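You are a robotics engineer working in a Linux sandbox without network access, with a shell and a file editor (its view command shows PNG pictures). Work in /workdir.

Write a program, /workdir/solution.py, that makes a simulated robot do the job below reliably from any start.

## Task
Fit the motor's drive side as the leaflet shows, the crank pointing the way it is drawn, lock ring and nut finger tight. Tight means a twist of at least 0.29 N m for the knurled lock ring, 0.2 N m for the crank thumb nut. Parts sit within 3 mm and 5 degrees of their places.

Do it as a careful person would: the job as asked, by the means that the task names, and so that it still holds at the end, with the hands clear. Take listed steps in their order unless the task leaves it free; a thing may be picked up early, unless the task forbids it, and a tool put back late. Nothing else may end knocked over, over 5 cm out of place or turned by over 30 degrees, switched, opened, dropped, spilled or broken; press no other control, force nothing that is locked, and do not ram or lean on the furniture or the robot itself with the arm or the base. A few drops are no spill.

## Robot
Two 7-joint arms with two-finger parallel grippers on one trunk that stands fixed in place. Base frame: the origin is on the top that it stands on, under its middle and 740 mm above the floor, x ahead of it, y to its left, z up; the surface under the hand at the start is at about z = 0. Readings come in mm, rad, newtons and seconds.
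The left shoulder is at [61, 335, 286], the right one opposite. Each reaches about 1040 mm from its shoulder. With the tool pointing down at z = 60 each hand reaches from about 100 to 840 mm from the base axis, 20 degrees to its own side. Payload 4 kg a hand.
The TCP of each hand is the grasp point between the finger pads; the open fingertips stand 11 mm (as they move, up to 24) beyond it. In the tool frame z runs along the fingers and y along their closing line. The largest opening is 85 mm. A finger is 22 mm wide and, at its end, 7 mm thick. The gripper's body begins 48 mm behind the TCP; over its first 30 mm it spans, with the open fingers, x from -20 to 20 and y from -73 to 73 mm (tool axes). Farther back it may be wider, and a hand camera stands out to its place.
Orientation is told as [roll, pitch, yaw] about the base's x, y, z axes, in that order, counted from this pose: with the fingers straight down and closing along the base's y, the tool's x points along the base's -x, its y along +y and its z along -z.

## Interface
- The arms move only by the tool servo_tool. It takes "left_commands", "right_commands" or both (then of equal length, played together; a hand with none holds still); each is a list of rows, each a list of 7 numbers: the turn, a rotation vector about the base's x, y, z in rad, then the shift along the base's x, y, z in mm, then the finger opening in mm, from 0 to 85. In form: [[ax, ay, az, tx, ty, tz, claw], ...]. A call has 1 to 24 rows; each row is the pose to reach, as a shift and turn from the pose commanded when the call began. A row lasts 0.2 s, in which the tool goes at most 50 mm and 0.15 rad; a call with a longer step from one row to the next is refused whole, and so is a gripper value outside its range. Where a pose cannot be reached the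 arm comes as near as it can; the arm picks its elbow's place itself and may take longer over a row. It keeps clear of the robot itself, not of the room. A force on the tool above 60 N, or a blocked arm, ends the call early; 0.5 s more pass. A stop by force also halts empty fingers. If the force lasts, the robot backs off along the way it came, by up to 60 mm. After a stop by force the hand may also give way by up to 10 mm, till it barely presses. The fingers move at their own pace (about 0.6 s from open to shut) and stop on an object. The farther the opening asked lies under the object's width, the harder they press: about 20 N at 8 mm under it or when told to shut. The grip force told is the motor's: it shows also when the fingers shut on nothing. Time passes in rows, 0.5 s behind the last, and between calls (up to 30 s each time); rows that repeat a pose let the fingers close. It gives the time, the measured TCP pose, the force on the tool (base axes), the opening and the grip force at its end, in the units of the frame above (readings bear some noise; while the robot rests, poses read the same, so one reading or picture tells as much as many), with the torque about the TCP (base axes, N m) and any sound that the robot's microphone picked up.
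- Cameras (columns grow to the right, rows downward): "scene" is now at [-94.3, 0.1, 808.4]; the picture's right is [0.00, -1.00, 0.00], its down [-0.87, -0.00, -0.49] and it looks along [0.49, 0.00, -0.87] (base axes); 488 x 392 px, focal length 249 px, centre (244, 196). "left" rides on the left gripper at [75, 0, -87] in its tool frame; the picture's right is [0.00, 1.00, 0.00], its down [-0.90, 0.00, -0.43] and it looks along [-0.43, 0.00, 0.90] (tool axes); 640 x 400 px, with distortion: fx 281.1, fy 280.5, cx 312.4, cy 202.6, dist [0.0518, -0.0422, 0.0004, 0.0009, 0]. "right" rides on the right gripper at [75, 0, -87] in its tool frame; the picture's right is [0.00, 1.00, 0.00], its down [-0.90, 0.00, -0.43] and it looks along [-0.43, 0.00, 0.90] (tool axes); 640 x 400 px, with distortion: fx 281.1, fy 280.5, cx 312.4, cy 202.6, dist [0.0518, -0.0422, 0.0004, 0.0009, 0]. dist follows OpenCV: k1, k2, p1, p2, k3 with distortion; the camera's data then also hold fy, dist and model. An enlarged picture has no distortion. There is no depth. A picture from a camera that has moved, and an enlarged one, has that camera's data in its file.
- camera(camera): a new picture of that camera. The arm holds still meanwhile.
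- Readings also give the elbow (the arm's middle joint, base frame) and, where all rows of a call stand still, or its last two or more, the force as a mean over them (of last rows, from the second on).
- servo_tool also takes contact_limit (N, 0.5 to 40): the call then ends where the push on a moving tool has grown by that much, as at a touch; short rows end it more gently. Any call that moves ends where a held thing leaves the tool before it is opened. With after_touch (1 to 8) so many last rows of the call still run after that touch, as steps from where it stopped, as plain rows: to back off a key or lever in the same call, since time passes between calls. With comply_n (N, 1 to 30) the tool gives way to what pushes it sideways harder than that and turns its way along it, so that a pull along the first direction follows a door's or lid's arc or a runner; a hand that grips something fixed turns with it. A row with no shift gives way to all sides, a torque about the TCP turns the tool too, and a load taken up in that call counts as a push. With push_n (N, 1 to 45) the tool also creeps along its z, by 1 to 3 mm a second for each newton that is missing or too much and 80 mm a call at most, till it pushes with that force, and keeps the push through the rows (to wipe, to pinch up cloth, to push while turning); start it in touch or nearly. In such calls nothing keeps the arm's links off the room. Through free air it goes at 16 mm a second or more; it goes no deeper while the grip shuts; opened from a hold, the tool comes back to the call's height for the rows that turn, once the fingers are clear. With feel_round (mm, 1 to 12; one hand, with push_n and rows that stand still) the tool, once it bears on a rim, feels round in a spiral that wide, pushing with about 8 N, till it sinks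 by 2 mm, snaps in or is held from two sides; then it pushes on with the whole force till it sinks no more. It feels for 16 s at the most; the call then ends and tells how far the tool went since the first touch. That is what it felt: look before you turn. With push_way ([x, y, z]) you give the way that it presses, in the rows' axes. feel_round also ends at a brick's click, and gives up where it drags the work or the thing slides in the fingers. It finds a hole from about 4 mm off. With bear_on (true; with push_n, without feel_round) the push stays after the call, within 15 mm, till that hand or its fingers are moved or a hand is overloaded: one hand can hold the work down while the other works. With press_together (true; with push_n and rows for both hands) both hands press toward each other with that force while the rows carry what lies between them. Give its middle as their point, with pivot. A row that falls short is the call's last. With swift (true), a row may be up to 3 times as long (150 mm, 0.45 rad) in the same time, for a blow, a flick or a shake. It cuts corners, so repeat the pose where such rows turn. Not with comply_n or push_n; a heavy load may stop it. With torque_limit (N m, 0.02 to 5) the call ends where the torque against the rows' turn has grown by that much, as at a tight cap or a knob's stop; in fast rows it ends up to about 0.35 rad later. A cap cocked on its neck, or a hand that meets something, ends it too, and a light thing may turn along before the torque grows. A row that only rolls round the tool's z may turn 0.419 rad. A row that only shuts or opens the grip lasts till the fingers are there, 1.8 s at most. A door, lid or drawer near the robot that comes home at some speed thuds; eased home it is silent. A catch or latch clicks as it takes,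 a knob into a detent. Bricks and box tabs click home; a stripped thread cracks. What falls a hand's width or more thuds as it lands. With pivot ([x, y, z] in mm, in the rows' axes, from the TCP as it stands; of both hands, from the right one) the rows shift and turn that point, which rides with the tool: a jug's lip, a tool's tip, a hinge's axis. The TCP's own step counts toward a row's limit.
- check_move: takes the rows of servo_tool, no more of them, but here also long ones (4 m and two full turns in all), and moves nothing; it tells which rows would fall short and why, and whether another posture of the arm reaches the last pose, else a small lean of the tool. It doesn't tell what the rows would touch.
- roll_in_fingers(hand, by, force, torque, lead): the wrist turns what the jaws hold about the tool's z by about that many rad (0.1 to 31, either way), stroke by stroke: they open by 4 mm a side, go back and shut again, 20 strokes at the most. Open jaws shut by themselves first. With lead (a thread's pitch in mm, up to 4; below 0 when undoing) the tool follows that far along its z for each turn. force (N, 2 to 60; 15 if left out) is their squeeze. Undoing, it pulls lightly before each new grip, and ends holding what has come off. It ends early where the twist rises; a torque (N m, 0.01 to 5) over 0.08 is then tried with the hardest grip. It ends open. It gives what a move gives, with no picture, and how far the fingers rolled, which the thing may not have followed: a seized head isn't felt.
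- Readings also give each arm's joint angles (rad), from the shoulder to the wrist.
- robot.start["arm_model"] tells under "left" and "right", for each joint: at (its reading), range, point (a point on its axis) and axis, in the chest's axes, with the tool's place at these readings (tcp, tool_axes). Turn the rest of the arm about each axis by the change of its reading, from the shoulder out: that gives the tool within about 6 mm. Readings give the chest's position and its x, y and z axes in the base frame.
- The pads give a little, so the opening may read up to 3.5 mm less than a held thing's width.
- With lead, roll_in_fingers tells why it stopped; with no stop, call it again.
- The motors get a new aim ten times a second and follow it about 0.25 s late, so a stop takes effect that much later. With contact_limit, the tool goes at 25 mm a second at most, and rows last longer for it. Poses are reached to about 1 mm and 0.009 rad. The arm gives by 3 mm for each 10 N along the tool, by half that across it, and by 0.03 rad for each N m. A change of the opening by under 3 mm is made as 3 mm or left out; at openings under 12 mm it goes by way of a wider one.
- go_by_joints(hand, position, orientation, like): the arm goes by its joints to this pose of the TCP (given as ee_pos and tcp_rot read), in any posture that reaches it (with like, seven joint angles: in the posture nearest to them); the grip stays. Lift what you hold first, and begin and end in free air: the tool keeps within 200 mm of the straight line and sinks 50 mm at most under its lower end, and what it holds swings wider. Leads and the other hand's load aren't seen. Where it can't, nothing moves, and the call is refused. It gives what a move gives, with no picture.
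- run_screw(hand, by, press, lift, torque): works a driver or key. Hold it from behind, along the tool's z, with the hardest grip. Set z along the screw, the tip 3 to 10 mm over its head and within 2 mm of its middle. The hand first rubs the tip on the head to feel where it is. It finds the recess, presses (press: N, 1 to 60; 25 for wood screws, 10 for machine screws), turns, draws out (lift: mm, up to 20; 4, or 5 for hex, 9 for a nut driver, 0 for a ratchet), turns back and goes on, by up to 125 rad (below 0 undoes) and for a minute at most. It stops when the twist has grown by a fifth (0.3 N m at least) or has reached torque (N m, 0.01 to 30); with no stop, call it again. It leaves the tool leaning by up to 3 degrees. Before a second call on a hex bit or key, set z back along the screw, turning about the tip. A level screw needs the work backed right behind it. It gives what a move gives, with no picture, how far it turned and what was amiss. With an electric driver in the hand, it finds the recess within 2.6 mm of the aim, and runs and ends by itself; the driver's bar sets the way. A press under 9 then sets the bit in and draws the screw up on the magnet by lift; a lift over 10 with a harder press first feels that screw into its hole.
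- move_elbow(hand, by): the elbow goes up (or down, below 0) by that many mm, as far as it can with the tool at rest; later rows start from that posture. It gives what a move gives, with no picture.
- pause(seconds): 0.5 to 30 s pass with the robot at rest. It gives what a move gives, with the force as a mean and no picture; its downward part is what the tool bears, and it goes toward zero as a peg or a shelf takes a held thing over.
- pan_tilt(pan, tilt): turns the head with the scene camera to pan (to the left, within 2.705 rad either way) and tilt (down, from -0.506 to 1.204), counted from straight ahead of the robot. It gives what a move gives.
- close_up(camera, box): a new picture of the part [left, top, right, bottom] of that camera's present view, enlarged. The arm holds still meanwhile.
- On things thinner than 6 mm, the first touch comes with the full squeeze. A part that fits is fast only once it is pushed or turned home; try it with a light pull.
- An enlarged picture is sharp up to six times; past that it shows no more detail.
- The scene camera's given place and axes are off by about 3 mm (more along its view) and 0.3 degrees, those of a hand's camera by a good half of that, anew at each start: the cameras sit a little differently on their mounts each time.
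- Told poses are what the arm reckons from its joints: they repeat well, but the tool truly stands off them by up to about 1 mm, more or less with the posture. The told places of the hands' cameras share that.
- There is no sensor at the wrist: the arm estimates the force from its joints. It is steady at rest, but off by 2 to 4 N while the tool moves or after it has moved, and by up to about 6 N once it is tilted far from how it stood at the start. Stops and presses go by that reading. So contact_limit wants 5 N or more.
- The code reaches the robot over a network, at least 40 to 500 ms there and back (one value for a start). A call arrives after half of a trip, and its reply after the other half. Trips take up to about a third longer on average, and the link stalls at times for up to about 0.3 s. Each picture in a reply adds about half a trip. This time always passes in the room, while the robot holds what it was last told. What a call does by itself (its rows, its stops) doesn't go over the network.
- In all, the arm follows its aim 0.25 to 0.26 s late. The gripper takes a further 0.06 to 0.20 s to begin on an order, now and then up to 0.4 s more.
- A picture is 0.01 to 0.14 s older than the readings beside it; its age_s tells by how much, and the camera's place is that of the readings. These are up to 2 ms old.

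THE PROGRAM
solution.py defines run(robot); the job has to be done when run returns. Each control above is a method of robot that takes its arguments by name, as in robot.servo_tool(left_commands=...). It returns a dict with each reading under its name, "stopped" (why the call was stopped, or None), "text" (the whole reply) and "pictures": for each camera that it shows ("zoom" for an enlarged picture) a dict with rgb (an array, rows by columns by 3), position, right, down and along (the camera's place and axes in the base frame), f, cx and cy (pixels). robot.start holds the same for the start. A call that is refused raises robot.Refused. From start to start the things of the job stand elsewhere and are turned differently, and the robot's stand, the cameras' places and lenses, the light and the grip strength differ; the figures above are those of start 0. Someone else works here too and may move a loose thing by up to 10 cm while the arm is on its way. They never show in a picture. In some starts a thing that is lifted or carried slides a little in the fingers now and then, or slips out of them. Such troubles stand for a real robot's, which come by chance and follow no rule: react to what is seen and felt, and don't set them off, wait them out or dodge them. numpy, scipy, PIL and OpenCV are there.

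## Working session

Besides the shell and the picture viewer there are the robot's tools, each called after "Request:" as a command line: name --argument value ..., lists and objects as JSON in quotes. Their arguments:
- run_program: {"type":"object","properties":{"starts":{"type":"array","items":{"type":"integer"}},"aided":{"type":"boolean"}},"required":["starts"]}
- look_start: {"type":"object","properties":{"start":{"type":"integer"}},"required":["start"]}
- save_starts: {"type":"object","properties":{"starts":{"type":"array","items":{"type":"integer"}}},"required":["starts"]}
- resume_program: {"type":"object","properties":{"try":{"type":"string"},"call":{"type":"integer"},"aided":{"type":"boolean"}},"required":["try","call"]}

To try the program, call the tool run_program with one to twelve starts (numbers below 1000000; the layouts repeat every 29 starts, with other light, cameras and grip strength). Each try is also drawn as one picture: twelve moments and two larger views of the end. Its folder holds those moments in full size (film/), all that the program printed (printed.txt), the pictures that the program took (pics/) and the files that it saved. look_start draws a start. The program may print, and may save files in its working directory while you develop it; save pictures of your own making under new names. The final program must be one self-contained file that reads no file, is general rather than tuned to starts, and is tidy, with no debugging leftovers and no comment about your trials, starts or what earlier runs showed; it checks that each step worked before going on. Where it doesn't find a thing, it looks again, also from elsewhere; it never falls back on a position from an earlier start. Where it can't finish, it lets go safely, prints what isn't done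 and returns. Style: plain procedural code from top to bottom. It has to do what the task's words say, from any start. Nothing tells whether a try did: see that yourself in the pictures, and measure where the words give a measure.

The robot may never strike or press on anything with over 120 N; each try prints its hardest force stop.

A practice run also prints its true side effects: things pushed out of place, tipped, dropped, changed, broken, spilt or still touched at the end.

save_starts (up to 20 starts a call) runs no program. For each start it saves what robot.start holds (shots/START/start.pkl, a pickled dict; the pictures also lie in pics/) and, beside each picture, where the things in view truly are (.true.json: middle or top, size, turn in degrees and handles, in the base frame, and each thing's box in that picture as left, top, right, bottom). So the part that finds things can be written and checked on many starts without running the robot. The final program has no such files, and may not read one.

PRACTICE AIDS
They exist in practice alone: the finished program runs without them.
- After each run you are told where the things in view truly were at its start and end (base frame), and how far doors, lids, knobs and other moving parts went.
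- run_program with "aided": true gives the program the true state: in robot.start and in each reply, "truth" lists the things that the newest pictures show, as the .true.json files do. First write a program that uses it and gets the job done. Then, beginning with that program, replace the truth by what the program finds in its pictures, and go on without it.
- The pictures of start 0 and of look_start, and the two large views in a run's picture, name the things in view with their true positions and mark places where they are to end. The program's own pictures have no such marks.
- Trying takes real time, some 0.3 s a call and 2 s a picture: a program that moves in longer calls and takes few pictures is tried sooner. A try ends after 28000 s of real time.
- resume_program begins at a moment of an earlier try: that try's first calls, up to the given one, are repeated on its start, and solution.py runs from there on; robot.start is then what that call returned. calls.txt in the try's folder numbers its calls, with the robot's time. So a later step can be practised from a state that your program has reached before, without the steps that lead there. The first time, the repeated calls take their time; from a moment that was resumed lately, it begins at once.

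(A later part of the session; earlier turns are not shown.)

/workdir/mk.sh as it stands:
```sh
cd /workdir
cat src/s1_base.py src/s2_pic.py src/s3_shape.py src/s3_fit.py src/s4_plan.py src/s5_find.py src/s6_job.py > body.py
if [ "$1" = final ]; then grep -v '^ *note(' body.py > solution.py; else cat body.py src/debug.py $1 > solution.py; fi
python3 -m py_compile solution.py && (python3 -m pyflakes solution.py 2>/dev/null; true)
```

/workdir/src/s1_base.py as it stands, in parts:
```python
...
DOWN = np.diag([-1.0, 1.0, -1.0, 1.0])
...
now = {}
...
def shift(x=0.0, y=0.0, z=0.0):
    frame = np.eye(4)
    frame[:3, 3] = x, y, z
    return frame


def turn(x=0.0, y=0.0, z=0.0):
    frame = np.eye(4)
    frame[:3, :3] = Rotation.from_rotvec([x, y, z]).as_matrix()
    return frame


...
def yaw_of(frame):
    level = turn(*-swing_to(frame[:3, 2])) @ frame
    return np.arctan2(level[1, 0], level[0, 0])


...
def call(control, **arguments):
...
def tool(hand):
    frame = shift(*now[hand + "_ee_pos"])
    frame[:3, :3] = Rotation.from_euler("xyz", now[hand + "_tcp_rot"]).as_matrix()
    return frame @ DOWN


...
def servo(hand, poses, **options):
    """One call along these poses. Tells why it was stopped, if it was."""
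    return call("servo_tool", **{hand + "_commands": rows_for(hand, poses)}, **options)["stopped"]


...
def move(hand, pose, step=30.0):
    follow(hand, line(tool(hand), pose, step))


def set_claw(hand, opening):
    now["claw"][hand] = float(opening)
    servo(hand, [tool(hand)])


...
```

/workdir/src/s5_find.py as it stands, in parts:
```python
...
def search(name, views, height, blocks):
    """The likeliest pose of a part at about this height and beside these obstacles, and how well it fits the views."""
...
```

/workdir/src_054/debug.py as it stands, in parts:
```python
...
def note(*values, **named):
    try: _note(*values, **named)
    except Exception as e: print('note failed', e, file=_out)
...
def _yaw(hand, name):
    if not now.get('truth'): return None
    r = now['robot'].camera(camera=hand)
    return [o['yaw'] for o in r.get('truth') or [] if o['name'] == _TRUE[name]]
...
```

```bash
cd /workdir && grep -n "bush\|TROUBLE\|no way" runs/055_start1178/notes.txt | cut -c1-170 | head -64
```

```text
13:45 #7 survey bush [246.0 -376.7 3.8] tilt(-14.8 -16.4) yaw 0.2 0.58 count=0 
23:81 #9 TROUBLE the seal slipped out 
106:625 #41 sight bush [240.2 -370.2 6.8] tilt(-0.1 -0.1) yaw 0.0 0.77 colour=True 
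108:629 #42 sight bush [240.5 -370.5 7.9] tilt(0.0 -0.0) yaw -0.0 0.76 colour=True 
114:645 #43 sight bush [310.5 -475.1 1.4] tilt(-0.2 0.6) yaw 0.0 0.79 colour=True 
116:648 #44 sight bush [310.0 -475.7 -0.7] tilt(0.1 -0.3) yaw -0.0 0.79 colour=True 
119:655 #45 hold bush [310.7 -475.5 50.0] tilt(0.1 -0.3) yaw -0.0 0.79 kept=0.79 moved=[-0.5 -0.3 0.9] tilt(0.0 0.2) yaw 0.0 pitch=0.38 
120:657 #45 TROUBLE the right arm was stopped: stopped in row 6 (right hand): the held thing left the tool; the commanded pose is now the measured one 
121:662 #46 on spindle bush None 0.00 home=0.21 
123:667 #48 survey bush [297.9 -448.1 1.7] tilt(30.9 -13.2) yaw 3.7 0.46 count=0 
126:677 #49 sight bush [292.8 -445.1 13.3] tilt(0.3 -0.1) yaw -0.0 0.25 colour=True 
128:680 #51 survey bush [298.0 -448.0 1.8] tilt(30.5 -12.4) yaw 3.8 0.45 count=0 
130:680 #51 TROUBLE the bush is not where it was 
132:691 #52 sight bush [292.9 -446.5 18.0] tilt(0.3 -0.0) yaw -0.0 0.26 colour=True 
134:694 #54 survey bush None 0.00 count=0 
136:694 #56 survey bush None 0.00 count=1 
137:694 #58 survey bush None 0.00 count=2 
138:707 #60 survey bush None 0.00 count=3 
139:718 #62 survey bush None 0.00 count=4 
140:729 #64 survey bush None 0.00 count=5 
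141:744 #66 survey bush None 0.00 count=6 
142:754 #68 survey bush None 0.00 count=7 
143:763 #70 survey bush None 0.00 count=8 
144:767 #72 survey bush None 0.00 count=9 
145:773 #74 survey bush [287.2 -440.8 6.2] tilt(6.1 32.6) yaw -1.8 0.31 count=10 
146:780 #76 survey bush None 0.00 count=11 
147:787 #78 survey bush None 0.00 count=12 
148:798 #80 survey bush None 0.00 count=13 
149:807 #82 survey bush None 0.00 count=14 
150:807 #82 TROUBLE the bush is not where it was 
151:812 #83 on spindle bush None 0.00 home=0.21 
153:816 #85 survey bush None 0.00 count=0 
155:816 #87 survey bush None 0.00 count=1 
156:816 #89 survey bush None 0.00 count=2 
157:833 #91 survey bush None 0.00 count=3 
158:844 #93 survey bush None 0.00 count=4 
159:855 #95 survey bush None 0.00 count=5 
160:865 #97 survey bush None 0.00 count=6 
161:874 #99 survey bush None 0.00 count=7 
162:883 #101 survey bush [291.7 -436.4 9.3] tilt(44.9 5.1) yaw 1.4 0.32 count=8 
163:888 #103 survey bush None 0.00 count=9 
164:894 #105 survey bush None 0.00 count=10 
165:901 #107 survey bush None 0.00 count=11 
166:908 #109 survey bush None 0.00 count=12 
167:919 #111 survey bush None 0.00 count=13 
168:928 #113 survey bush None 0.00 count=14 
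169:928 #113 TROUBLE the bush is not to be seen 
170:933 #114 on spindle bush None 0.00 home=0.17 
172:938 #116 survey bush None 0.00 count=0 
174:938 #118 survey bush None 0.00 count=1 
175:938 #120 survey bush None 0.00 count=2 
176:954 #122 survey bush None 0.00 count=3 
177:966 #124 survey bush None 0.00 count=4 
178:977 #126 survey bush None 0.00 count=5 
179:987 #128 survey bush None 0.00 count=6 
180:996 #130 survey bush None 0.00 count=7 
181:1005 #132 survey bush None 0.00 count=8 
182:1010 #134 survey bush None 0.00 count=9 
183:1015 #136 survey bush [288.1 -440.2 7.5] tilt(19.2 28.5) yaw 1.9 0.35 count=10 
184:1022 #138 survey bush None 0.00 count=11 
185:1029 #140 survey bush None 0.00 count=12 
186:1040 #142 survey bush None 0.00 count=13 
187:1049 #144 survey bush None 0.00 count=14 
188:1049 #144 TROUBLE the bush is not to be seen 
```

```bash
cd /workdir && cat sh.py; python3 sh.py 3 480n 055_start1178:41,43,45,48,49,52; sed -n 104,120p runs/055_start1178/notes.txt | cut -c1-200; sed -n 90,102p runs/055_start1174/notes.txt | cut -c1-200
```

```text
# sh.py cols width run:k,k,k run:k ...  (add 'n' to the width for no overlay)
exec(open('off.py').read())
ims=[];lab=[]
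for a in sys.argv[3:]:
    r,ks=a.split(':'); L=load(r)
    for k in ks.split(','):
        e=L[int(k)]; im=e['pic']['rgb'].copy(); t=''
        for text,vals,named,name in e['notes']:
            key=name or ('motor' if text.split()[0] in('motor','calibrate','respindle') else None)
            if key and len(vals)>1 and vals[0] is not None:
                t+=' '+text+' %.2f'%vals[1]
                if 'n' not in sys.argv[2]: overlay(e['pic'],SHAPES[key],vals[0],im=im)
        if 'fingers' in e['pic'] and 'n' not in sys.argv[2]: cv2.drawContours(im,cv2.findContours(e['pic']['fingers'],0,1)[0],-1,(255,255,0),1)
        ims.append(im); lab.append(f"{r}#{k}{t}")
sheet(ims,int(sys.argv[1]),'pics/a.png',int(sys.argv[2].strip('n')),lab)
620 #40 on spindle lock ring [403.7 -84.8 164.4] tilt(0.0 -0.0) yaw -90.0 0.65 home=0.52 
625 #40 hover right [272.5 -383.0 152.5] tilt(3.1 11.6) yaw 165.0 best=81.75 lean=12.00 elbow=46.06 
625 #41 sight bush [240.2 -370.2 6.8] tilt(-0.1 -0.1) yaw 0.0 0.77 colour=True 
628 #41 hover right [294.3 -384.7 145.4] tilt(6.2 23.2) yaw 165.0 best=81.39 lean=24.00 elbow=84.24 
629 #42 sight bush [240.5 -370.5 7.9] tilt(0.0 -0.0) yaw -0.0 0.76 colour=True 
632 #42 feel_to short=0.82 stopped= force=[-0.2, 0.0, 0.9] 
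633 #42 shut opening=27.90 force=20.60 
639 #42 set down [316.0 -472.2 47.0] tilt(-11.9 20.8) yaw -150.0 choices=863 
641 #42 feel_to short=2.90 stopped=stopped in row 4 (right hand): the force on the tool changed by as muc force=[-0.2, 0.1, -0.4] 
645 #42 hover right [310.1 -475.2 144.3] tilt(0.0 -0.0) yaw -165.0 best=1.77 lean=0.00 elbow=35.01 
645 #43 sight bush [310.5 -475.1 1.4] tilt(-0.2 0.6) yaw 0.0 0.79 colour=True 
647 #43 hover right [310.0 -475.2 144.3] tilt(0.0 -0.0) yaw -165.0 best=0.80 lean=0.00 elbow=34.28 
648 #44 sight bush [310.0 -475.7 -0.7] tilt(0.1 -0.3) yaw -0.0 0.79 colour=True 
652 #44 feel_to short=0.93 stopped= force=[-0.8, -0.1, 1.9] 
653 #44 shut opening=27.90 force=21.80 
655 #45 hold bush [310.7 -475.5 50.0] tilt(0.1 -0.3) yaw -0.0 0.79 kept=0.79 moved=[-0.5 -0.3 0.9] tilt(0.0 0.2) yaw 0.0 pitch=0.38 
657 #45 TROUBLE the right arm was stopped: stopped in row 6 (right hand): the held thing left the tool; the commanded pose is now the measured one 
270 #39 lowered [404.7 -36.0 169.3] tilt(0.1 0.1) yaw -0.1 end=164.50 
334 #39 roll [405.1 -35.2 190.6] tilt(-0.4 0.5) yaw -70.5 ask=0.49 rolled=15.36 stopped=None yaw=None 
335 #39 feel_to short=1.14 stopped= force=[-1.4, 1.0, 0.6] 
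408 #39 roll [403.9 -34.9 187.4] tilt(-0.9 -0.7) yaw 4.0 ask=0.49 rolled=11.26 stopped=None yaw=None 
409 #39 feel_to short=0.63 stopped= force=[-1.0, 1.7, 0.0] 
447 #39 roll [404.6 -35.8 188.8] tilt(0.3 -0.2) yaw 79.2 ask=0.49 rolled=4.99 stopped=None yaw=None 
448 #39 feel_to short=0.65 stopped= force=[-0.8, 0.6, 0.4] 
475 #39 roll [404.9 -35.4 187.6] tilt(-0.2 -0.0) yaw -27.2 ask=0.49 rolled=4.99 stopped=None yaw=None 
476 #39 feel_to short=0.42 stopped= force=[-2.3, 1.7, 0.2] 
514 #39 roll [404.5 -35.8 187.9] tilt(0.2 -0.0) yaw 48.0 ask=0.49 rolled=4.99 stopped=None yaw=None 
515 #39 feel_to short=0.44 stopped= force=[-1.1, 1.9, -0.1] 
528 #39 roll [404.5 -35.6 187.0] tilt(0.0 -0.2) yaw 40.2 ask=0.29 rolled=0.02 stopped=the twist at the wrist rose to the torque asked for yaw=None 
529 #39 feel_to short=0.35 stopped= force=[-1.2, 1.5, 0.2] 
```

View /workdir/pics/a.png

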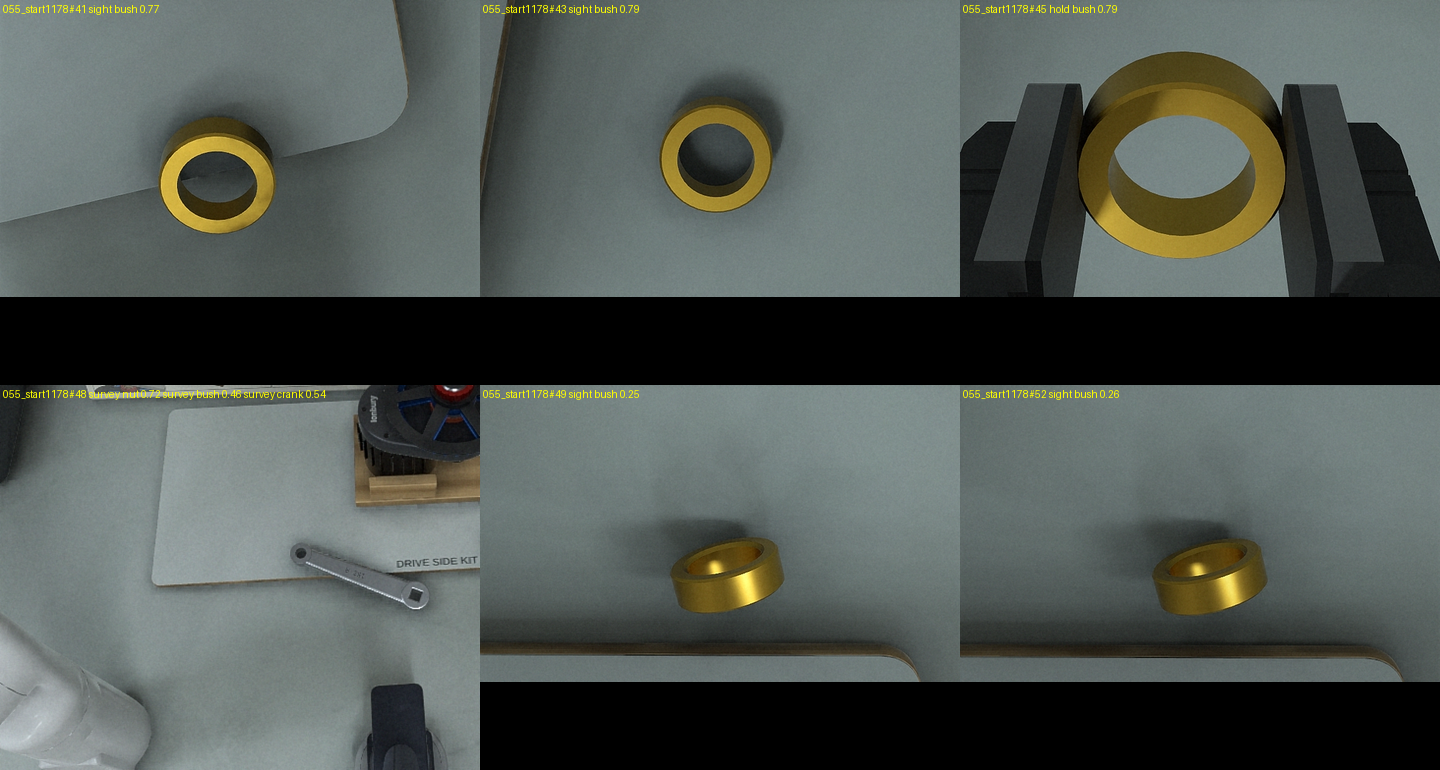

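```bash
cd /workdir && cat > tw.py <<'EOF'
import glob,re,sys
for d in sorted(glob.glob('runs/05[25]_*')):
    L=open(d+'/notes.txt').read().split('\n')
    i=max(k for k,l in enumerate(L) if ' shut ' in l)
    out=[re.search(r'force=([\d.]+)',L[i]).group(1)+'N']
    for l in L[i:]:
        if ' roll ' in l:
            m=re.search(r'ask=([\d.]+) rolled=([-\d.]+) stopped=(.*) yaw=(.*)',l)
            out.append('%s/%.0f%s%s'%(m[1][1:3],float(m[2]),'!' if 'rose to' in m[3] else '' if m[3]=='None' else '?',m[4].strip().replace('.0','').replace('None','')))
        elif 'crank turn' in l: out.append('C%.1f'%(float(re.search(r'yaw ([-\d.]+)',l)[1])+90))
    print(d[9:].replace('start',''),' '.join(out)[:330])
EOF
python3 tw.py; ls t*.py; cat rs.py
```

```text
27 21.50N .4/14[-73] .4/16[107] .4/9?[-12] .4/5[-17] .4/5[-20] .4/5[-22] .2/5[-25] .2/5[-28] .2/5[-31] .2/3![-33] .2/5[-35] .2/5[-37] .2/5[-39] .2/5[-41] .4/5[-42] .4/5[-44] .4/5[-45] .2/5[-46] .2/2![-47] .2/5[-48] .2/5[-50] .2/5[-51] .2/5[-52] .2/5![-53] .2/5[-54] .2/5[-55] .2/5[-56] .2/5[-57] .4/5[-58] .4/5[-58] .4/5[-59] .2/5[-5
28 27.70N .4/17[-34] .4/16[147] .4/11[154] .4/5[149] .4/5[146] .4/5[143] .2/0![143] .2/0![142] C-3.2 .2/0![145] C0.0
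45 30.20N .4/14[-32] .4/16[148] .4/8?[-5] .4/5[-12] .4/5[-16] .4/5[-19] .2/0![-19] .2/0![-18] C-3.1 .2/0![-15] C0.1
58 20.90N .4/17[-25] .4/13[-74] .4/8?[-150] .4/5[-157] .4/5[-160] .4/5[-164] .4/5[-167] .2/1![-167] .2/5[-171] .2/3![-173] .2/1![-174] C-3.5 .2/1![-173] C-1.6 .2/0![-172] C-0.1
59 27.60N .4/17[-111] .4/13[-110] .4/11[108] .4/5[102] .4/5[99] .4/5[96] .2/0![95] .2/2![93] C-3.4 .2/0![96] C-0.5
60 42.60N .4/15[-56] .4/16[123] .4/7![36] .4/0![36] C-1.0 .2/0![44] C0.3
62 37.90N .4/15[-82] .4/16[98] .4/9[12] .4/5[8] .4/5[5] .4/5[2] .2/0![3] .2/0![3] C-2.6 .2/0![6] C0.3
63 22.70N .4/17[133] .4/13[134] .4/13[-16] .4/5[-19] .4/5[-23] .4/5[-28] .2/0![-28] .2/0![-28] C-3.3 .2/1![-27] C-1.0
64 44.20N .4/18[-34] .4/13[-33] .4/9[-169] .4/6[179] .4/5[171] .4/5[169] .4/5[165] .2/0![166] .2/0![166] C-2.7 .2/0![169] C0.4
65 31.20N .4/16[-157] .4/16[23] .4/5[73] .4/5[-22] .4/5[-25] .4/5[-28] .2/0![-28] .2/0![-28] C-2.9 .2/0![-26] C-0.4
67 32.20N .4/16[13] .4/16[-166] .4/6?[154] .4/3?[145] .4/5[141] .4/5[137] .4/5[134] .4/5[131] .2/0![132] .2/0![132] C-2.8 .2/0![134] C-0.4
9 30.20N .4/16[13] .4/16[-166] .4/6?[153] .4/6?[136] .4/5[133] .4/5[130] .4/5[127] .2/0![127] .2/0![127] C-3.1 .2/0![130] C-0.7
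1163 25.30N .4/17 .4/13 .4/10? .4/6 .4/5 .4/5 .4/5 .2/0! .2/0! C-3.0 .2/0! C-0.5
1169 24.60N .4/16 .4/16 .4/10 .4/5 .4/5 .4/5 .2/0! .2/0! C-3.1 .2/3 C-2.8 .2/0! C-0.1
1170 38.60N .4/18 .4/13 .4/8! .4/0! C-1.1 .2/0! C0.0
1171 23.80N .4/17 .4/16 .4/10? .4/5 .4/5 .4/5 .2/0! .2/0! C-3.1 .2/0! C-0.2
1172 32.40N .4/16 .4/16 .4/10? .4/5 .4/5 .4/5 .2/0! .2/0! C-2.9 .2/0! C-0.5
1173 22.60N .4/16 .4/13 .4/9? .4/8 .4/5 .4/5 .4/5 .2/0! .2/0! C-3.2 .2/0! C-0.1
1174 20.90N .4/18 .4/13 .4/12 .4/5 .4/5 .4/5 .2/5 .2/5 .2/5 .2/5 .2/5 .2/5 .2/1! C-3.4 .2/3 C-1.5 .2/3 C-0.9 .2/3 C-2.4 .2/3 C-0.4 .2/3 C-1.5 .2/3 C0.0 .2/3 C-1.2 .2/3 C-1.0 .2/3 C-1.9 .2/3 C-0.5 .2/3 C-1.6 .2/3 C0.0 .2/3 C-1.0 .2/1! C-1.4 .2/3 C-0.9 .2/3 C-1.7 .2/3 C-0.7 .2/3 C-1.5 .2/3 C-0.2 .2/3 C-0.9 .2/3
1175 24.00N .4/15 .4/16 .4/7? .4/3? .4/5 .4/5 .4/5 .2/0! .2/0! C-2.9 .2/0! C-0.6
1177 29.00N .4/17 .4/16 .4/7 .4/8 .4/5 .4/5 .4/5 .2/0! .2/0! C-3.2 .2/3 C-2.8 .2/0! C0.0
1178 21.80N
1179 24.70N .4/14 .4/16 .4/11 .4/5 .4/5 .4/5 .2/0! .2/0! C-3.0 .2/0! C-0.2
1180 24.30N .4/18 .4/13 .4/8? .4/7 .4/5 .4/5 .4/5 .2/0! .2/0! C-3.5 .2/0! C-0.6
t1.py
t2.py
t3.py
t4.py
t5.py
t6.py
t7.py
t8.py
tab.py
tl.py
tw.py
# rs.py testfile run run ... : builds a solution for resume_program; testfile defines test(robot)
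import sys,re,pickle,glob,subprocess,numpy as np
am=pickle.load(open('shots/0/start.pkl','rb'))['arm_model']
am={h:{'point':np.array(am[h]['point']).tolist()} for h in('left','right')}
S={}
for r in sys.argv[2:]:
    d=sorted(glob.glob('runs/*'+r))[-1]; v={}
    for m in re.finditer(r'spindle (left|right) \[(\S+) (\S+) \S+\] .* yaw (\S+) error=(\[.*\])',open(d+'/notes.txt').read()):
        v[m[1]]=(float(m[2]),float(m[3]),float(m[4]),eval(m[5]))
    ts=[float(l.split()[1]) for l in open(d+'/calls.txt')]
    S[r]=(v,ts)
open('resume_tail.py','w').write(f'''
_S={S!r}
def _run(robot):
    t=robot.start['t']
    v,_=min(_S.values(),key=lambda s:min(abs(x-t) for x in s[1])+min(np.hypot(*(np.array(robot.start[h+'_ee_pos'][:2])-s[0]['left'][:2])) for h in HANDS)/5) if not globals().get('WHICH') else _S[WHICH]
    now.update(robot.start,robot=robot,arm_model={am!r},fitted=[],places={{}},lenses={{}})
    for c in('scene','left','right'): now['lenses'][c]=call('camera',camera=c)['pictures'][c]
    now.update({{"claw":{{h:(0. if now[h+'_grasp_force']>8 else min(85.,now[h+'_opening'])) for h in HANDS}},"held":dict.fromkeys(HANDS),"failed grips":[],"empty places":[],
      "start tools":{{h:tool(h) for h in HANDS}},"spindle by":{{h:shift(*v[h][:2])@turn(z=np.radians(v[h][2])) for h in HANDS}},
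      "camera error":dict({{h:np.array(v[h][3]) for h in HANDS}},scene=np.zeros(3))}})
    now['spindle']=now['spindle by']['right']
    test(min(HANDS,key=lambda h:np.linalg.norm(tool(h)[:2,3]-now['spindle'][:2,3])))
'''+open(sys.argv[1]).read())
subprocess.run(['sh','mk.sh','resume_tail.py'])
```

```bash
cd /workdir && grep -l "torque" *.py | head -20; cat t8.py; grep -n "roll_in" runs/052_start60/calls.txt | cut -c1-160; grep -n "roll_in" runs/055_start1174/calls.txt | cut -c1-120 | sed -n 7,14p; grep -n "bush" runs/055_start1178/notes.txt | sed -n 7,9p | cut -c1-80; awk '$2>654 && $2<668' runs/055_start1178/calls.txt | cut -c1-80
```

```text
body.py
ed.py
lib.py
solution.py
WHICH='052_start67'
def test(hand):
    survey(PARTS)
    for name,spot in (('bush',(-65,5,160)),('lock ring',(-62,0,160)),('nut',(120,-40,250))):
        try:
            hand=fetch(name)
            pose=now['spindle']@shift(*spot)
            first_way([(strain(hand,pose@s@np.linalg.inv(now['held'][hand][1])),hand,pose@s@np.linalg.inv(now['held'][hand][1])) for s,_ in grip_spots(name)])
            let_go(hand,85,90); note('DROPPED')
        except Trouble as t: note('TROUBLE0 %s'%t); continue
        for k in range(4):
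            try:
                for h in HANDS: get_clear(h)
                if name not in now['places']:
                    hand, picture = look_on_spindle(name)
                    note('onsp',pose_on_spindle(hand, name, picture) is not None)
                hand=fetch(name)
                note('FETCHED')
                set_down(hand); get_clear(hand)
                break
            except Trouble as t:
                note('TROUBLE %s'%t)
203:203 377.6 s roll_in_fingers
206:206 442.8 s roll_in_fingers
209:209 457.3 s roll_in_fingers
309:309 643.3 s roll_in_fingers
312:312 716.4 s roll_in_fingers
315:315 769.6 s roll_in_fingers
318:318 782.4 s roll_in_fingers
341:341 821.4 s roll_in_fingers
188:188 542.6 s roll_in_fingers
281:281 734.1 s roll_in_fingers
283:283 796.0 s roll_in_fingers
285:285 857.8 s roll_in_fingers
287:287 898.1 s roll_in_fingers
289:289 924.9 s roll_in_fingers
291:291 964.9 s roll_in_fingers
293:293 1006.9 s roll_in_fingers
121:662 #46 on spindle bush None 0.00 home=0.21 
123:667 #48 survey bush [297.9 -448.1 1.7] tilt(30.9 -13.2) yaw 3.7 0.46 count=0
126:677 #49 sight bush [292.8 -445.1 13.3] tilt(0.3 -0.1) yaw -0.0 0.25 colour=T
222 654.6 s servo_tool
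223 654.7 s close_up
224 655.2 s check_move
225 656.8 s servo_tool
226 657.0 s check_move
227 660.8 s servo_tool
228 661.6 s servo_tool
229 661.8 s close_up
230 663.0 s check_move
231 666.9 s servo_tool
232 667.0 s close_up
233 667.3 s close_up
```

```bash
cd /workdir && cat > t9.py <<'EOF'
def test(hand):
    def rec(tag):
        a=call('pause',seconds=0.5)
        note(tag,tool_yaw=np.degrees(yaw_of(tool(hand)@DOWN)),tz=now[hand+'_wrist_torque'][2],f=now[hand+'_grasp_force'],yaw=_yaw(hand,'nut'))
    def step(a):
        p=tool(hand)
        servo(hand,[shift(*p[:3,3])@turn(z=a*s)@shift(*-p[:3,3])@p for s in(.5,1,1)])
    note('q',now[hand+'_joint angles'],tool(hand))
    rec('open')
    for k in range(2): step(0.1); rec('free+')
    for k in range(2): step(-0.1); rec('free-')
    set_claw(hand,0); rec('shut')
    for k in range(16): step(0.09); rec('loose')
    for k in range(20): step(-0.09); rec('tight')
    set_claw(hand,40); rec('open')
EOF
python3 rs.py t9.py 052_start60
```

```text
(no output)
```

Request:
resume_program --try "runs/052_start60" --call 318 --aided true

```text
start 60: the program ran to its end; ended at 901 s after 131 calls; force stops 0; side effects: none; picture: runs/056_start60/film.png
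truly, at the start (base frame, mm): dust seal middle [183.0, 223.0, 5.0], turned -58.0 degrees; chainring spacer middle [286.0, -86.0, 14.0], turned 113.0 degrees; dished chainring middle [415.0, 225.0, 21.0], turned -78.0 degrees; chain guard middle [415.0, -245.0, 20.0], turned -107.0 degrees; spindle bush middle [246.0, -292.0, 14.0], turned 15.0 degrees; short crank middle [212.0, 51.0, 9.0], turned -90.0 degrees; knurled lock ring middle [179.0, -220.0, 6.0], turned -82.0 degrees; crank thumb nut middle [204.0, -133.0, 7.0], turned 105.0 degrees; cradled motor middle [405.0, -6.0, 113.0], turned -90.0 degrees; drive kit board middle [375.0, -10.0, 5.0], turned -90.0 degrees; motor leaflet middle [630.0, 259.0, 133.0], turned -90.0 degrees
truly, at the end (base frame, mm): dust seal middle [404.0, -34.0, 131.0], turned -14.0 degrees; dished chainring middle [404.0, -35.0, 143.0], turned -90.0 degrees; chain guard middle [404.0, -35.0, 154.0], turned -90.0 degrees; short crank middle [400.0, -109.0, 196.0], turned -93.0 degrees; knurled lock ring middle [405.0, -35.0, 171.0], turned -106.0 degrees; crank thumb nut middle [405.0, -35.0, 212.0], turned 34.0 degrees; cradled motor middle [405.0, -5.0, 113.0], turned -90.0 degrees; drive kit board middle [375.0, -10.0, 5.0], turned -90.0 degrees; motor leaflet middle [630.0, 259.0, 133.0], turned -90.0 degrees
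END fitted 0 t 901 real 1688 cpu 2
```

```bash
cd /workdir; sed 's/#-1 //; s/tool_yaw=/a=/' runs/056_start60/notes.txt | cut -c1-70 | paste - - 
```

```text
782 q [0.54, 0.56, -0.46, 1.41, 0.26, 1.23, 0.82] [404.8 -34.1 230.8] 	784 open a=74.48 tz=0.10 f=0.00 yaw=[36.0] 
787 free+ a=79.98 tz=0.07 f=0.10 yaw=[36.0] 	790 free+ a=85.83 tz=-0.04 f=0.10 yaw=[36.0] 
793 free- a=80.10 tz=0.02 f=0.10 yaw=[36.0] 	796 free- a=74.25 tz=-0.05 f=0.00 yaw=[36.0] 
798 shut a=74.25 tz=-0.03 f=43.90 yaw=[36.0] 	801 loose a=79.30 tz=-0.06 f=43.60 yaw=[37.0] 
804 loose a=84.40 tz=-0.02 f=43.60 yaw=[38.0] 	807 loose a=89.67 tz=-0.06 f=43.60 yaw=[43.0] 
809 loose a=95.00 tz=-0.12 f=43.40 yaw=[49.0] 	812 loose a=100.10 tz=-0.03 f=43.70 yaw=[54.0] 
815 loose a=105.19 tz=-0.06 f=43.80 yaw=[59.0] 	818 loose a=110.18 tz=0.02 f=43.70 yaw=[64.0] 
821 loose a=115.56 tz=0.05 f=43.80 yaw=[69.0] 	824 loose a=120.66 tz=-0.01 f=43.70 yaw=[74.0] 
826 loose a=125.82 tz=0.06 f=43.60 yaw=[79.0] 	829 loose a=130.98 tz=-0.01 f=43.70 yaw=[85.0] 
832 loose a=136.19 tz=-0.12 f=43.90 yaw=[90.0] 	834 loose a=141.29 tz=0.01 f=43.70 yaw=[95.0] 
837 loose a=146.62 tz=0.01 f=43.70 yaw=[100.0] 	840 loose a=151.49 tz=-0.01 f=43.90 yaw=[105.0] 
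843 loose a=156.88 tz=-0.01 f=44.00 yaw=[110.0] 	846 tight a=151.89 tz=-0.03 f=44.30 yaw=[105.0] 
848 tight a=146.62 tz=-0.03 f=44.30 yaw=[100.0] 	851 tight a=141.69 tz=-0.07 f=44.00 yaw=[96.0] 
854 tight a=136.59 tz=0.00 f=43.70 yaw=[91.0] 	857 tight a=131.38 tz=0.03 f=43.60 yaw=[86.0] 
860 tight a=126.16 tz=0.00 f=44.40 yaw=[80.0] 	862 tight a=121.01 tz=0.02 f=43.70 yaw=[75.0] 
865 tight a=115.68 tz=0.10 f=43.70 yaw=[70.0] 	868 tight a=110.58 tz=0.10 f=43.70 yaw=[65.0] 
871 tight a=105.59 tz=0.12 f=43.80 yaw=[60.0] 	873 tight a=100.32 tz=0.17 f=44.10 yaw=[55.0] 
876 tight a=95.51 tz=0.11 f=44.20 yaw=[50.0] 	879 tight a=90.13 tz=0.18 f=43.80 yaw=[46.0] 
882 tight a=84.91 tz=0.16 f=43.90 yaw=[42.0] 	884 tight a=79.81 tz=0.14 f=44.00 yaw=[39.0] 
887 tight a=74.83 tz=0.23 f=44.10 yaw=[36.0] 	890 tight a=69.38 tz=0.06 f=44.00 yaw=[35.0] 
893 tight a=64.40 tz=0.14 f=43.70 yaw=[35.0] 	896 tight a=59.30 tz=0.18 f=43.50 yaw=[34.0] 
898 tight a=54.09 tz=0.04 f=43.30 yaw=[34.0] 	901 open a=53.80 tz=-0.03 f=0.10 yaw=[34.0] 
```

```bash
cd /workdir && cat > t9.py <<'EOF'
def test(hand):
    p0=tool(hand)
    def spin(a,**k):
        p=tool(hand); n=int(np.ceil(abs(a)/0.14))
        return servo(hand,[shift(*p0[:3,3])@turn(z=a*s/n)@shift(*-p[:3,3])@p for s in range(1,n+1)],**k)
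    def y(): return _yaw(hand,'nut')[0]
    def loosen(to=110):
        set_claw(hand,40); move(hand,p0); set_claw(hand,0)
        spin(np.radians(to-y())+0.1)
    for under in (2.5,4,5.5,8,12):
        loosen()
        set_claw(hand,40); set_claw(hand,27.6-under); ys=[y()]
        for k in range(5): spin(-0.42); ys.append(y())
        note('under',under,now[hand+'_grasp_force'],ys)
    for ask in (0.1,0.2,0.3):
        ys=[]
        for k in range(3):
            loosen()
            now['claw'][hand]=0.
            r=call('roll_in_fingers',hand=hand,by=2.,force=60,torque=ask,lead=1.25); now['claw'][hand]=40.
            ys.append((y(),r['fingers rolled'],'rose to' in (r['stopped'] or '')))
        note('ask',ask,str(ys))
EOF
python3 rs.py t9.py 052_start60
```

```text
(no output)
```

Request:
resume_program --try "runs/052_start60" --call 318 --aided true

```text
start 60: the program ran to its end; ended at 1057 s after 156 calls; force stops 0; side effects: none; picture: runs/057_start60/film.png
truly, at the start (base frame, mm): dust seal middle [183.0, 223.0, 5.0], turned -58.0 degrees; chainring spacer middle [286.0, -86.0, 14.0], turned 113.0 degrees; dished chainring middle [415.0, 225.0, 21.0], turned -78.0 degrees; chain guard middle [415.0, -245.0, 20.0], turned -107.0 degrees; spindle bush middle [246.0, -292.0, 14.0], turned 15.0 degrees; short crank middle [212.0, 51.0, 9.0], turned -90.0 degrees; knurled lock ring middle [179.0, -220.0, 6.0], turned -82.0 degrees; crank thumb nut middle [204.0, -133.0, 7.0], turned 105.0 degrees; cradled motor middle [405.0, -6.0, 113.0], turned -90.0 degrees; drive kit board middle [375.0, -10.0, 5.0], turned -90.0 degrees; motor leaflet middle [630.0, 259.0, 133.0], turned -90.0 degrees
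truly, at the end (base frame, mm): dust seal middle [405.0, -34.0, 131.0], turned -14.0 degrees; dished chainring middle [405.0, -35.0, 143.0], turned -90.0 degrees; chain guard middle [405.0, -34.0, 154.0], turned -90.0 degrees; short crank middle [400.0, -108.0, 196.0], turned -94.0 degrees; knurled lock ring middle [405.0, -35.0, 171.0], turned -106.0 degrees; crank thumb nut middle [405.0, -35.0, 212.0], turned 37.0 degrees; cradled motor middle [405.0, -5.0, 113.0], turned -90.0 degrees; drive kit board middle [375.0, -10.0, 5.0], turned -90.0 degrees; motor leaflet middle [630.0, 259.0, 133.0], turned -90.0 degrees
END fitted 0 t 1056 real 701 cpu 1
```

```bash
cd /workdir; cat runs/057_start60/notes.txt | cut -c1-200
```

```text
800 #-1 under 2.50 16.80 [108.0, 88.0, 79.0, 75.0, 74.0, 73.0] 
817 #-1 under 4 17.50 [116.0, 94.0, 84.0, 81.0, 79.0, 77.0] 
835 #-1 under 5.50 26.70 [116.0, 92.0, 70.0, 60.0, 58.0, 56.0] 
855 #-1 under 8 43.20 [116.0, 92.0, 69.0, 50.0, 42.0, 37.0] 
875 #-1 under 12 43.60 [106.0, 82.0, 59.0, 41.0, 36.0, 36.0] 
934 #-1 ask 0.10 [(94.0, 0.035, True), (101.0, 0.017, True), (103.0, 0.035, True)] 
996 #-1 ask 0.20 [(76.0, 0.489, True), (74.0, 0.471, True), (75.0, 0.489, True)] 
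1056 #-1 ask 0.30 [(36.0, 2.007, False), (44.0, 1.012, True), (37.0, 2.007, False)] 
```

```bash
cd /workdir && cat > tw2.py <<'EOF'
import glob,re,sys,collections
rows=[]
for d in sorted(glob.glob('runs/0[45][0-9]_*')):
    try: L=open(d+'/notes.txt').read().split('\n')
    except Exception: continue
    F=None; seq=collections.defaultdict(list); Fs={}
    for l in L:
        m=re.search(r' shut opening=([\d.]+) force=([\d.]+)',l)
        if m: F=float(m[2])
        m=re.search(r' roll \[\S+ \S+ (\S+)\].*ask=([\d.]+) rolled=([-\d.]+) stopped=(.*) yaw=(.*)',l)
        if m and F:
            part='L' if float(m[1])<210 else 'N'; Fs.setdefault(part,F)
            seq[part].append((float(m[2]),float(m[3]),'rose to' in m[4],m[5].strip()))
    if 'L' in seq and 'N' in seq: rows.append((Fs['N'],d[5:],seq))
for F,d,seq in sorted(rows,key=lambda r:r[0]):
    s=''
    for part in 'LN':
        c=collections.defaultdict(lambda:[0,0])
        tot=0
        for k,(ask,rolled,felt,yaw) in enumerate(seq[part]):
            if felt or (k>=(2 if part=='L' else 3)): c[ask][0]+=felt; c[ask][1]+=1
        s+=' | '+part+' '+' '.join('%.2f:%d/%d'%(a,*v) for a,v in sorted(c.items(),reverse=True))
    print('%.1f'%F,d.replace('start',''),s,' '.join(x[3].strip('[]').replace('.0','') for x in seq['L'][1:7] if x[3]!='None'))
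EOF
python3 tw2.py | awk '!seen[$1 substr($2,5)]++' | cut -c1-130
```

```text
20.9 052_58  | L 0.49:0/3 0.29:2/2 | N 0.40:0/4 0.20:5/6 -126 -129 -128 -129 -129 -129
20.9 055_1174  | L 0.49:0/3 0.29:2/2 | N 0.40:0/3 0.20:2/28 
21.5 052_27  | L 0.49:0/3 0.29:2/2 | N 0.40:0/18 0.20:12/32 -107 -108 -109 -111 -111 -112
22.6 055_1173  | L 0.49:2/3 | N 0.40:0/4 0.20:3/3 
22.7 052_63  | L 0.49:1/4 0.29:2/2 | N 0.40:0/3 0.20:3/3 90 85 84 82 82 82
23.8 055_1171  | L 0.49:2/3 | N 0.40:0/3 0.20:3/3 
24.0 055_1175  | L 0.49:1/4 0.29:1/1 | N 0.40:0/4 0.20:3/3 
24.3 055_1180  | L 0.49:1/5 0.29:1/1 | N 0.40:0/4 0.20:3/3 
24.6 055_1169  | L 0.49:1/4 0.29:1/1 | N 0.40:0/3 0.20:3/4 
24.7 055_1179  | L 0.49:1/4 0.29:1/1 | N 0.40:0/3 0.20:3/3 
25.3 055_1163  | L 0.49:2/4 | N 0.40:0/4 0.20:3/3 
27.6 052_59  | L 0.49:1/4 0.29:2/2 | N 0.40:0/3 0.20:3/3 -78 -80 -81 -83 -83 -83
27.7 052_28  | L 0.49:1/3 0.29:2/2 | N 0.40:0/3 0.20:3/3 95 93 92 91 90 90
29.0 055_1177  | L 0.49:2/3 | N 0.40:0/4 0.20:3/4 
30.2 052_45  | L 0.49:2/3 | N 0.40:0/3 0.20:3/3 -130 -132 -132 -133
30.2 052_9  | L 0.49:2/2 | N 0.40:0/4 0.20:3/3 63 59
31.2 052_65  | L 0.49:2/2 | N 0.40:0/3 0.20:3/3 154 151
32.2 052_67  | L 0.49:2/2 | N 0.40:0/5 0.20:3/3 57 56
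32.4 055_1172  | L 0.49:2/2 | N 0.40:0/3 0.20:3/3 
37.9 052_62  | L 0.49:2/2 | N 0.40:0/3 0.20:3/3 119 119
38.6 055_1170  | L 0.49:2/2 | N 0.40:2/2 0.20:1/1 
42.6 052_60  | L 0.49:2/2 | N 0.40:2/2 0.20:1/1 -105 -106
44.2 052_64  | L 0.49:2/2 | N 0.40:0/4 0.20:3/3 89 89
```

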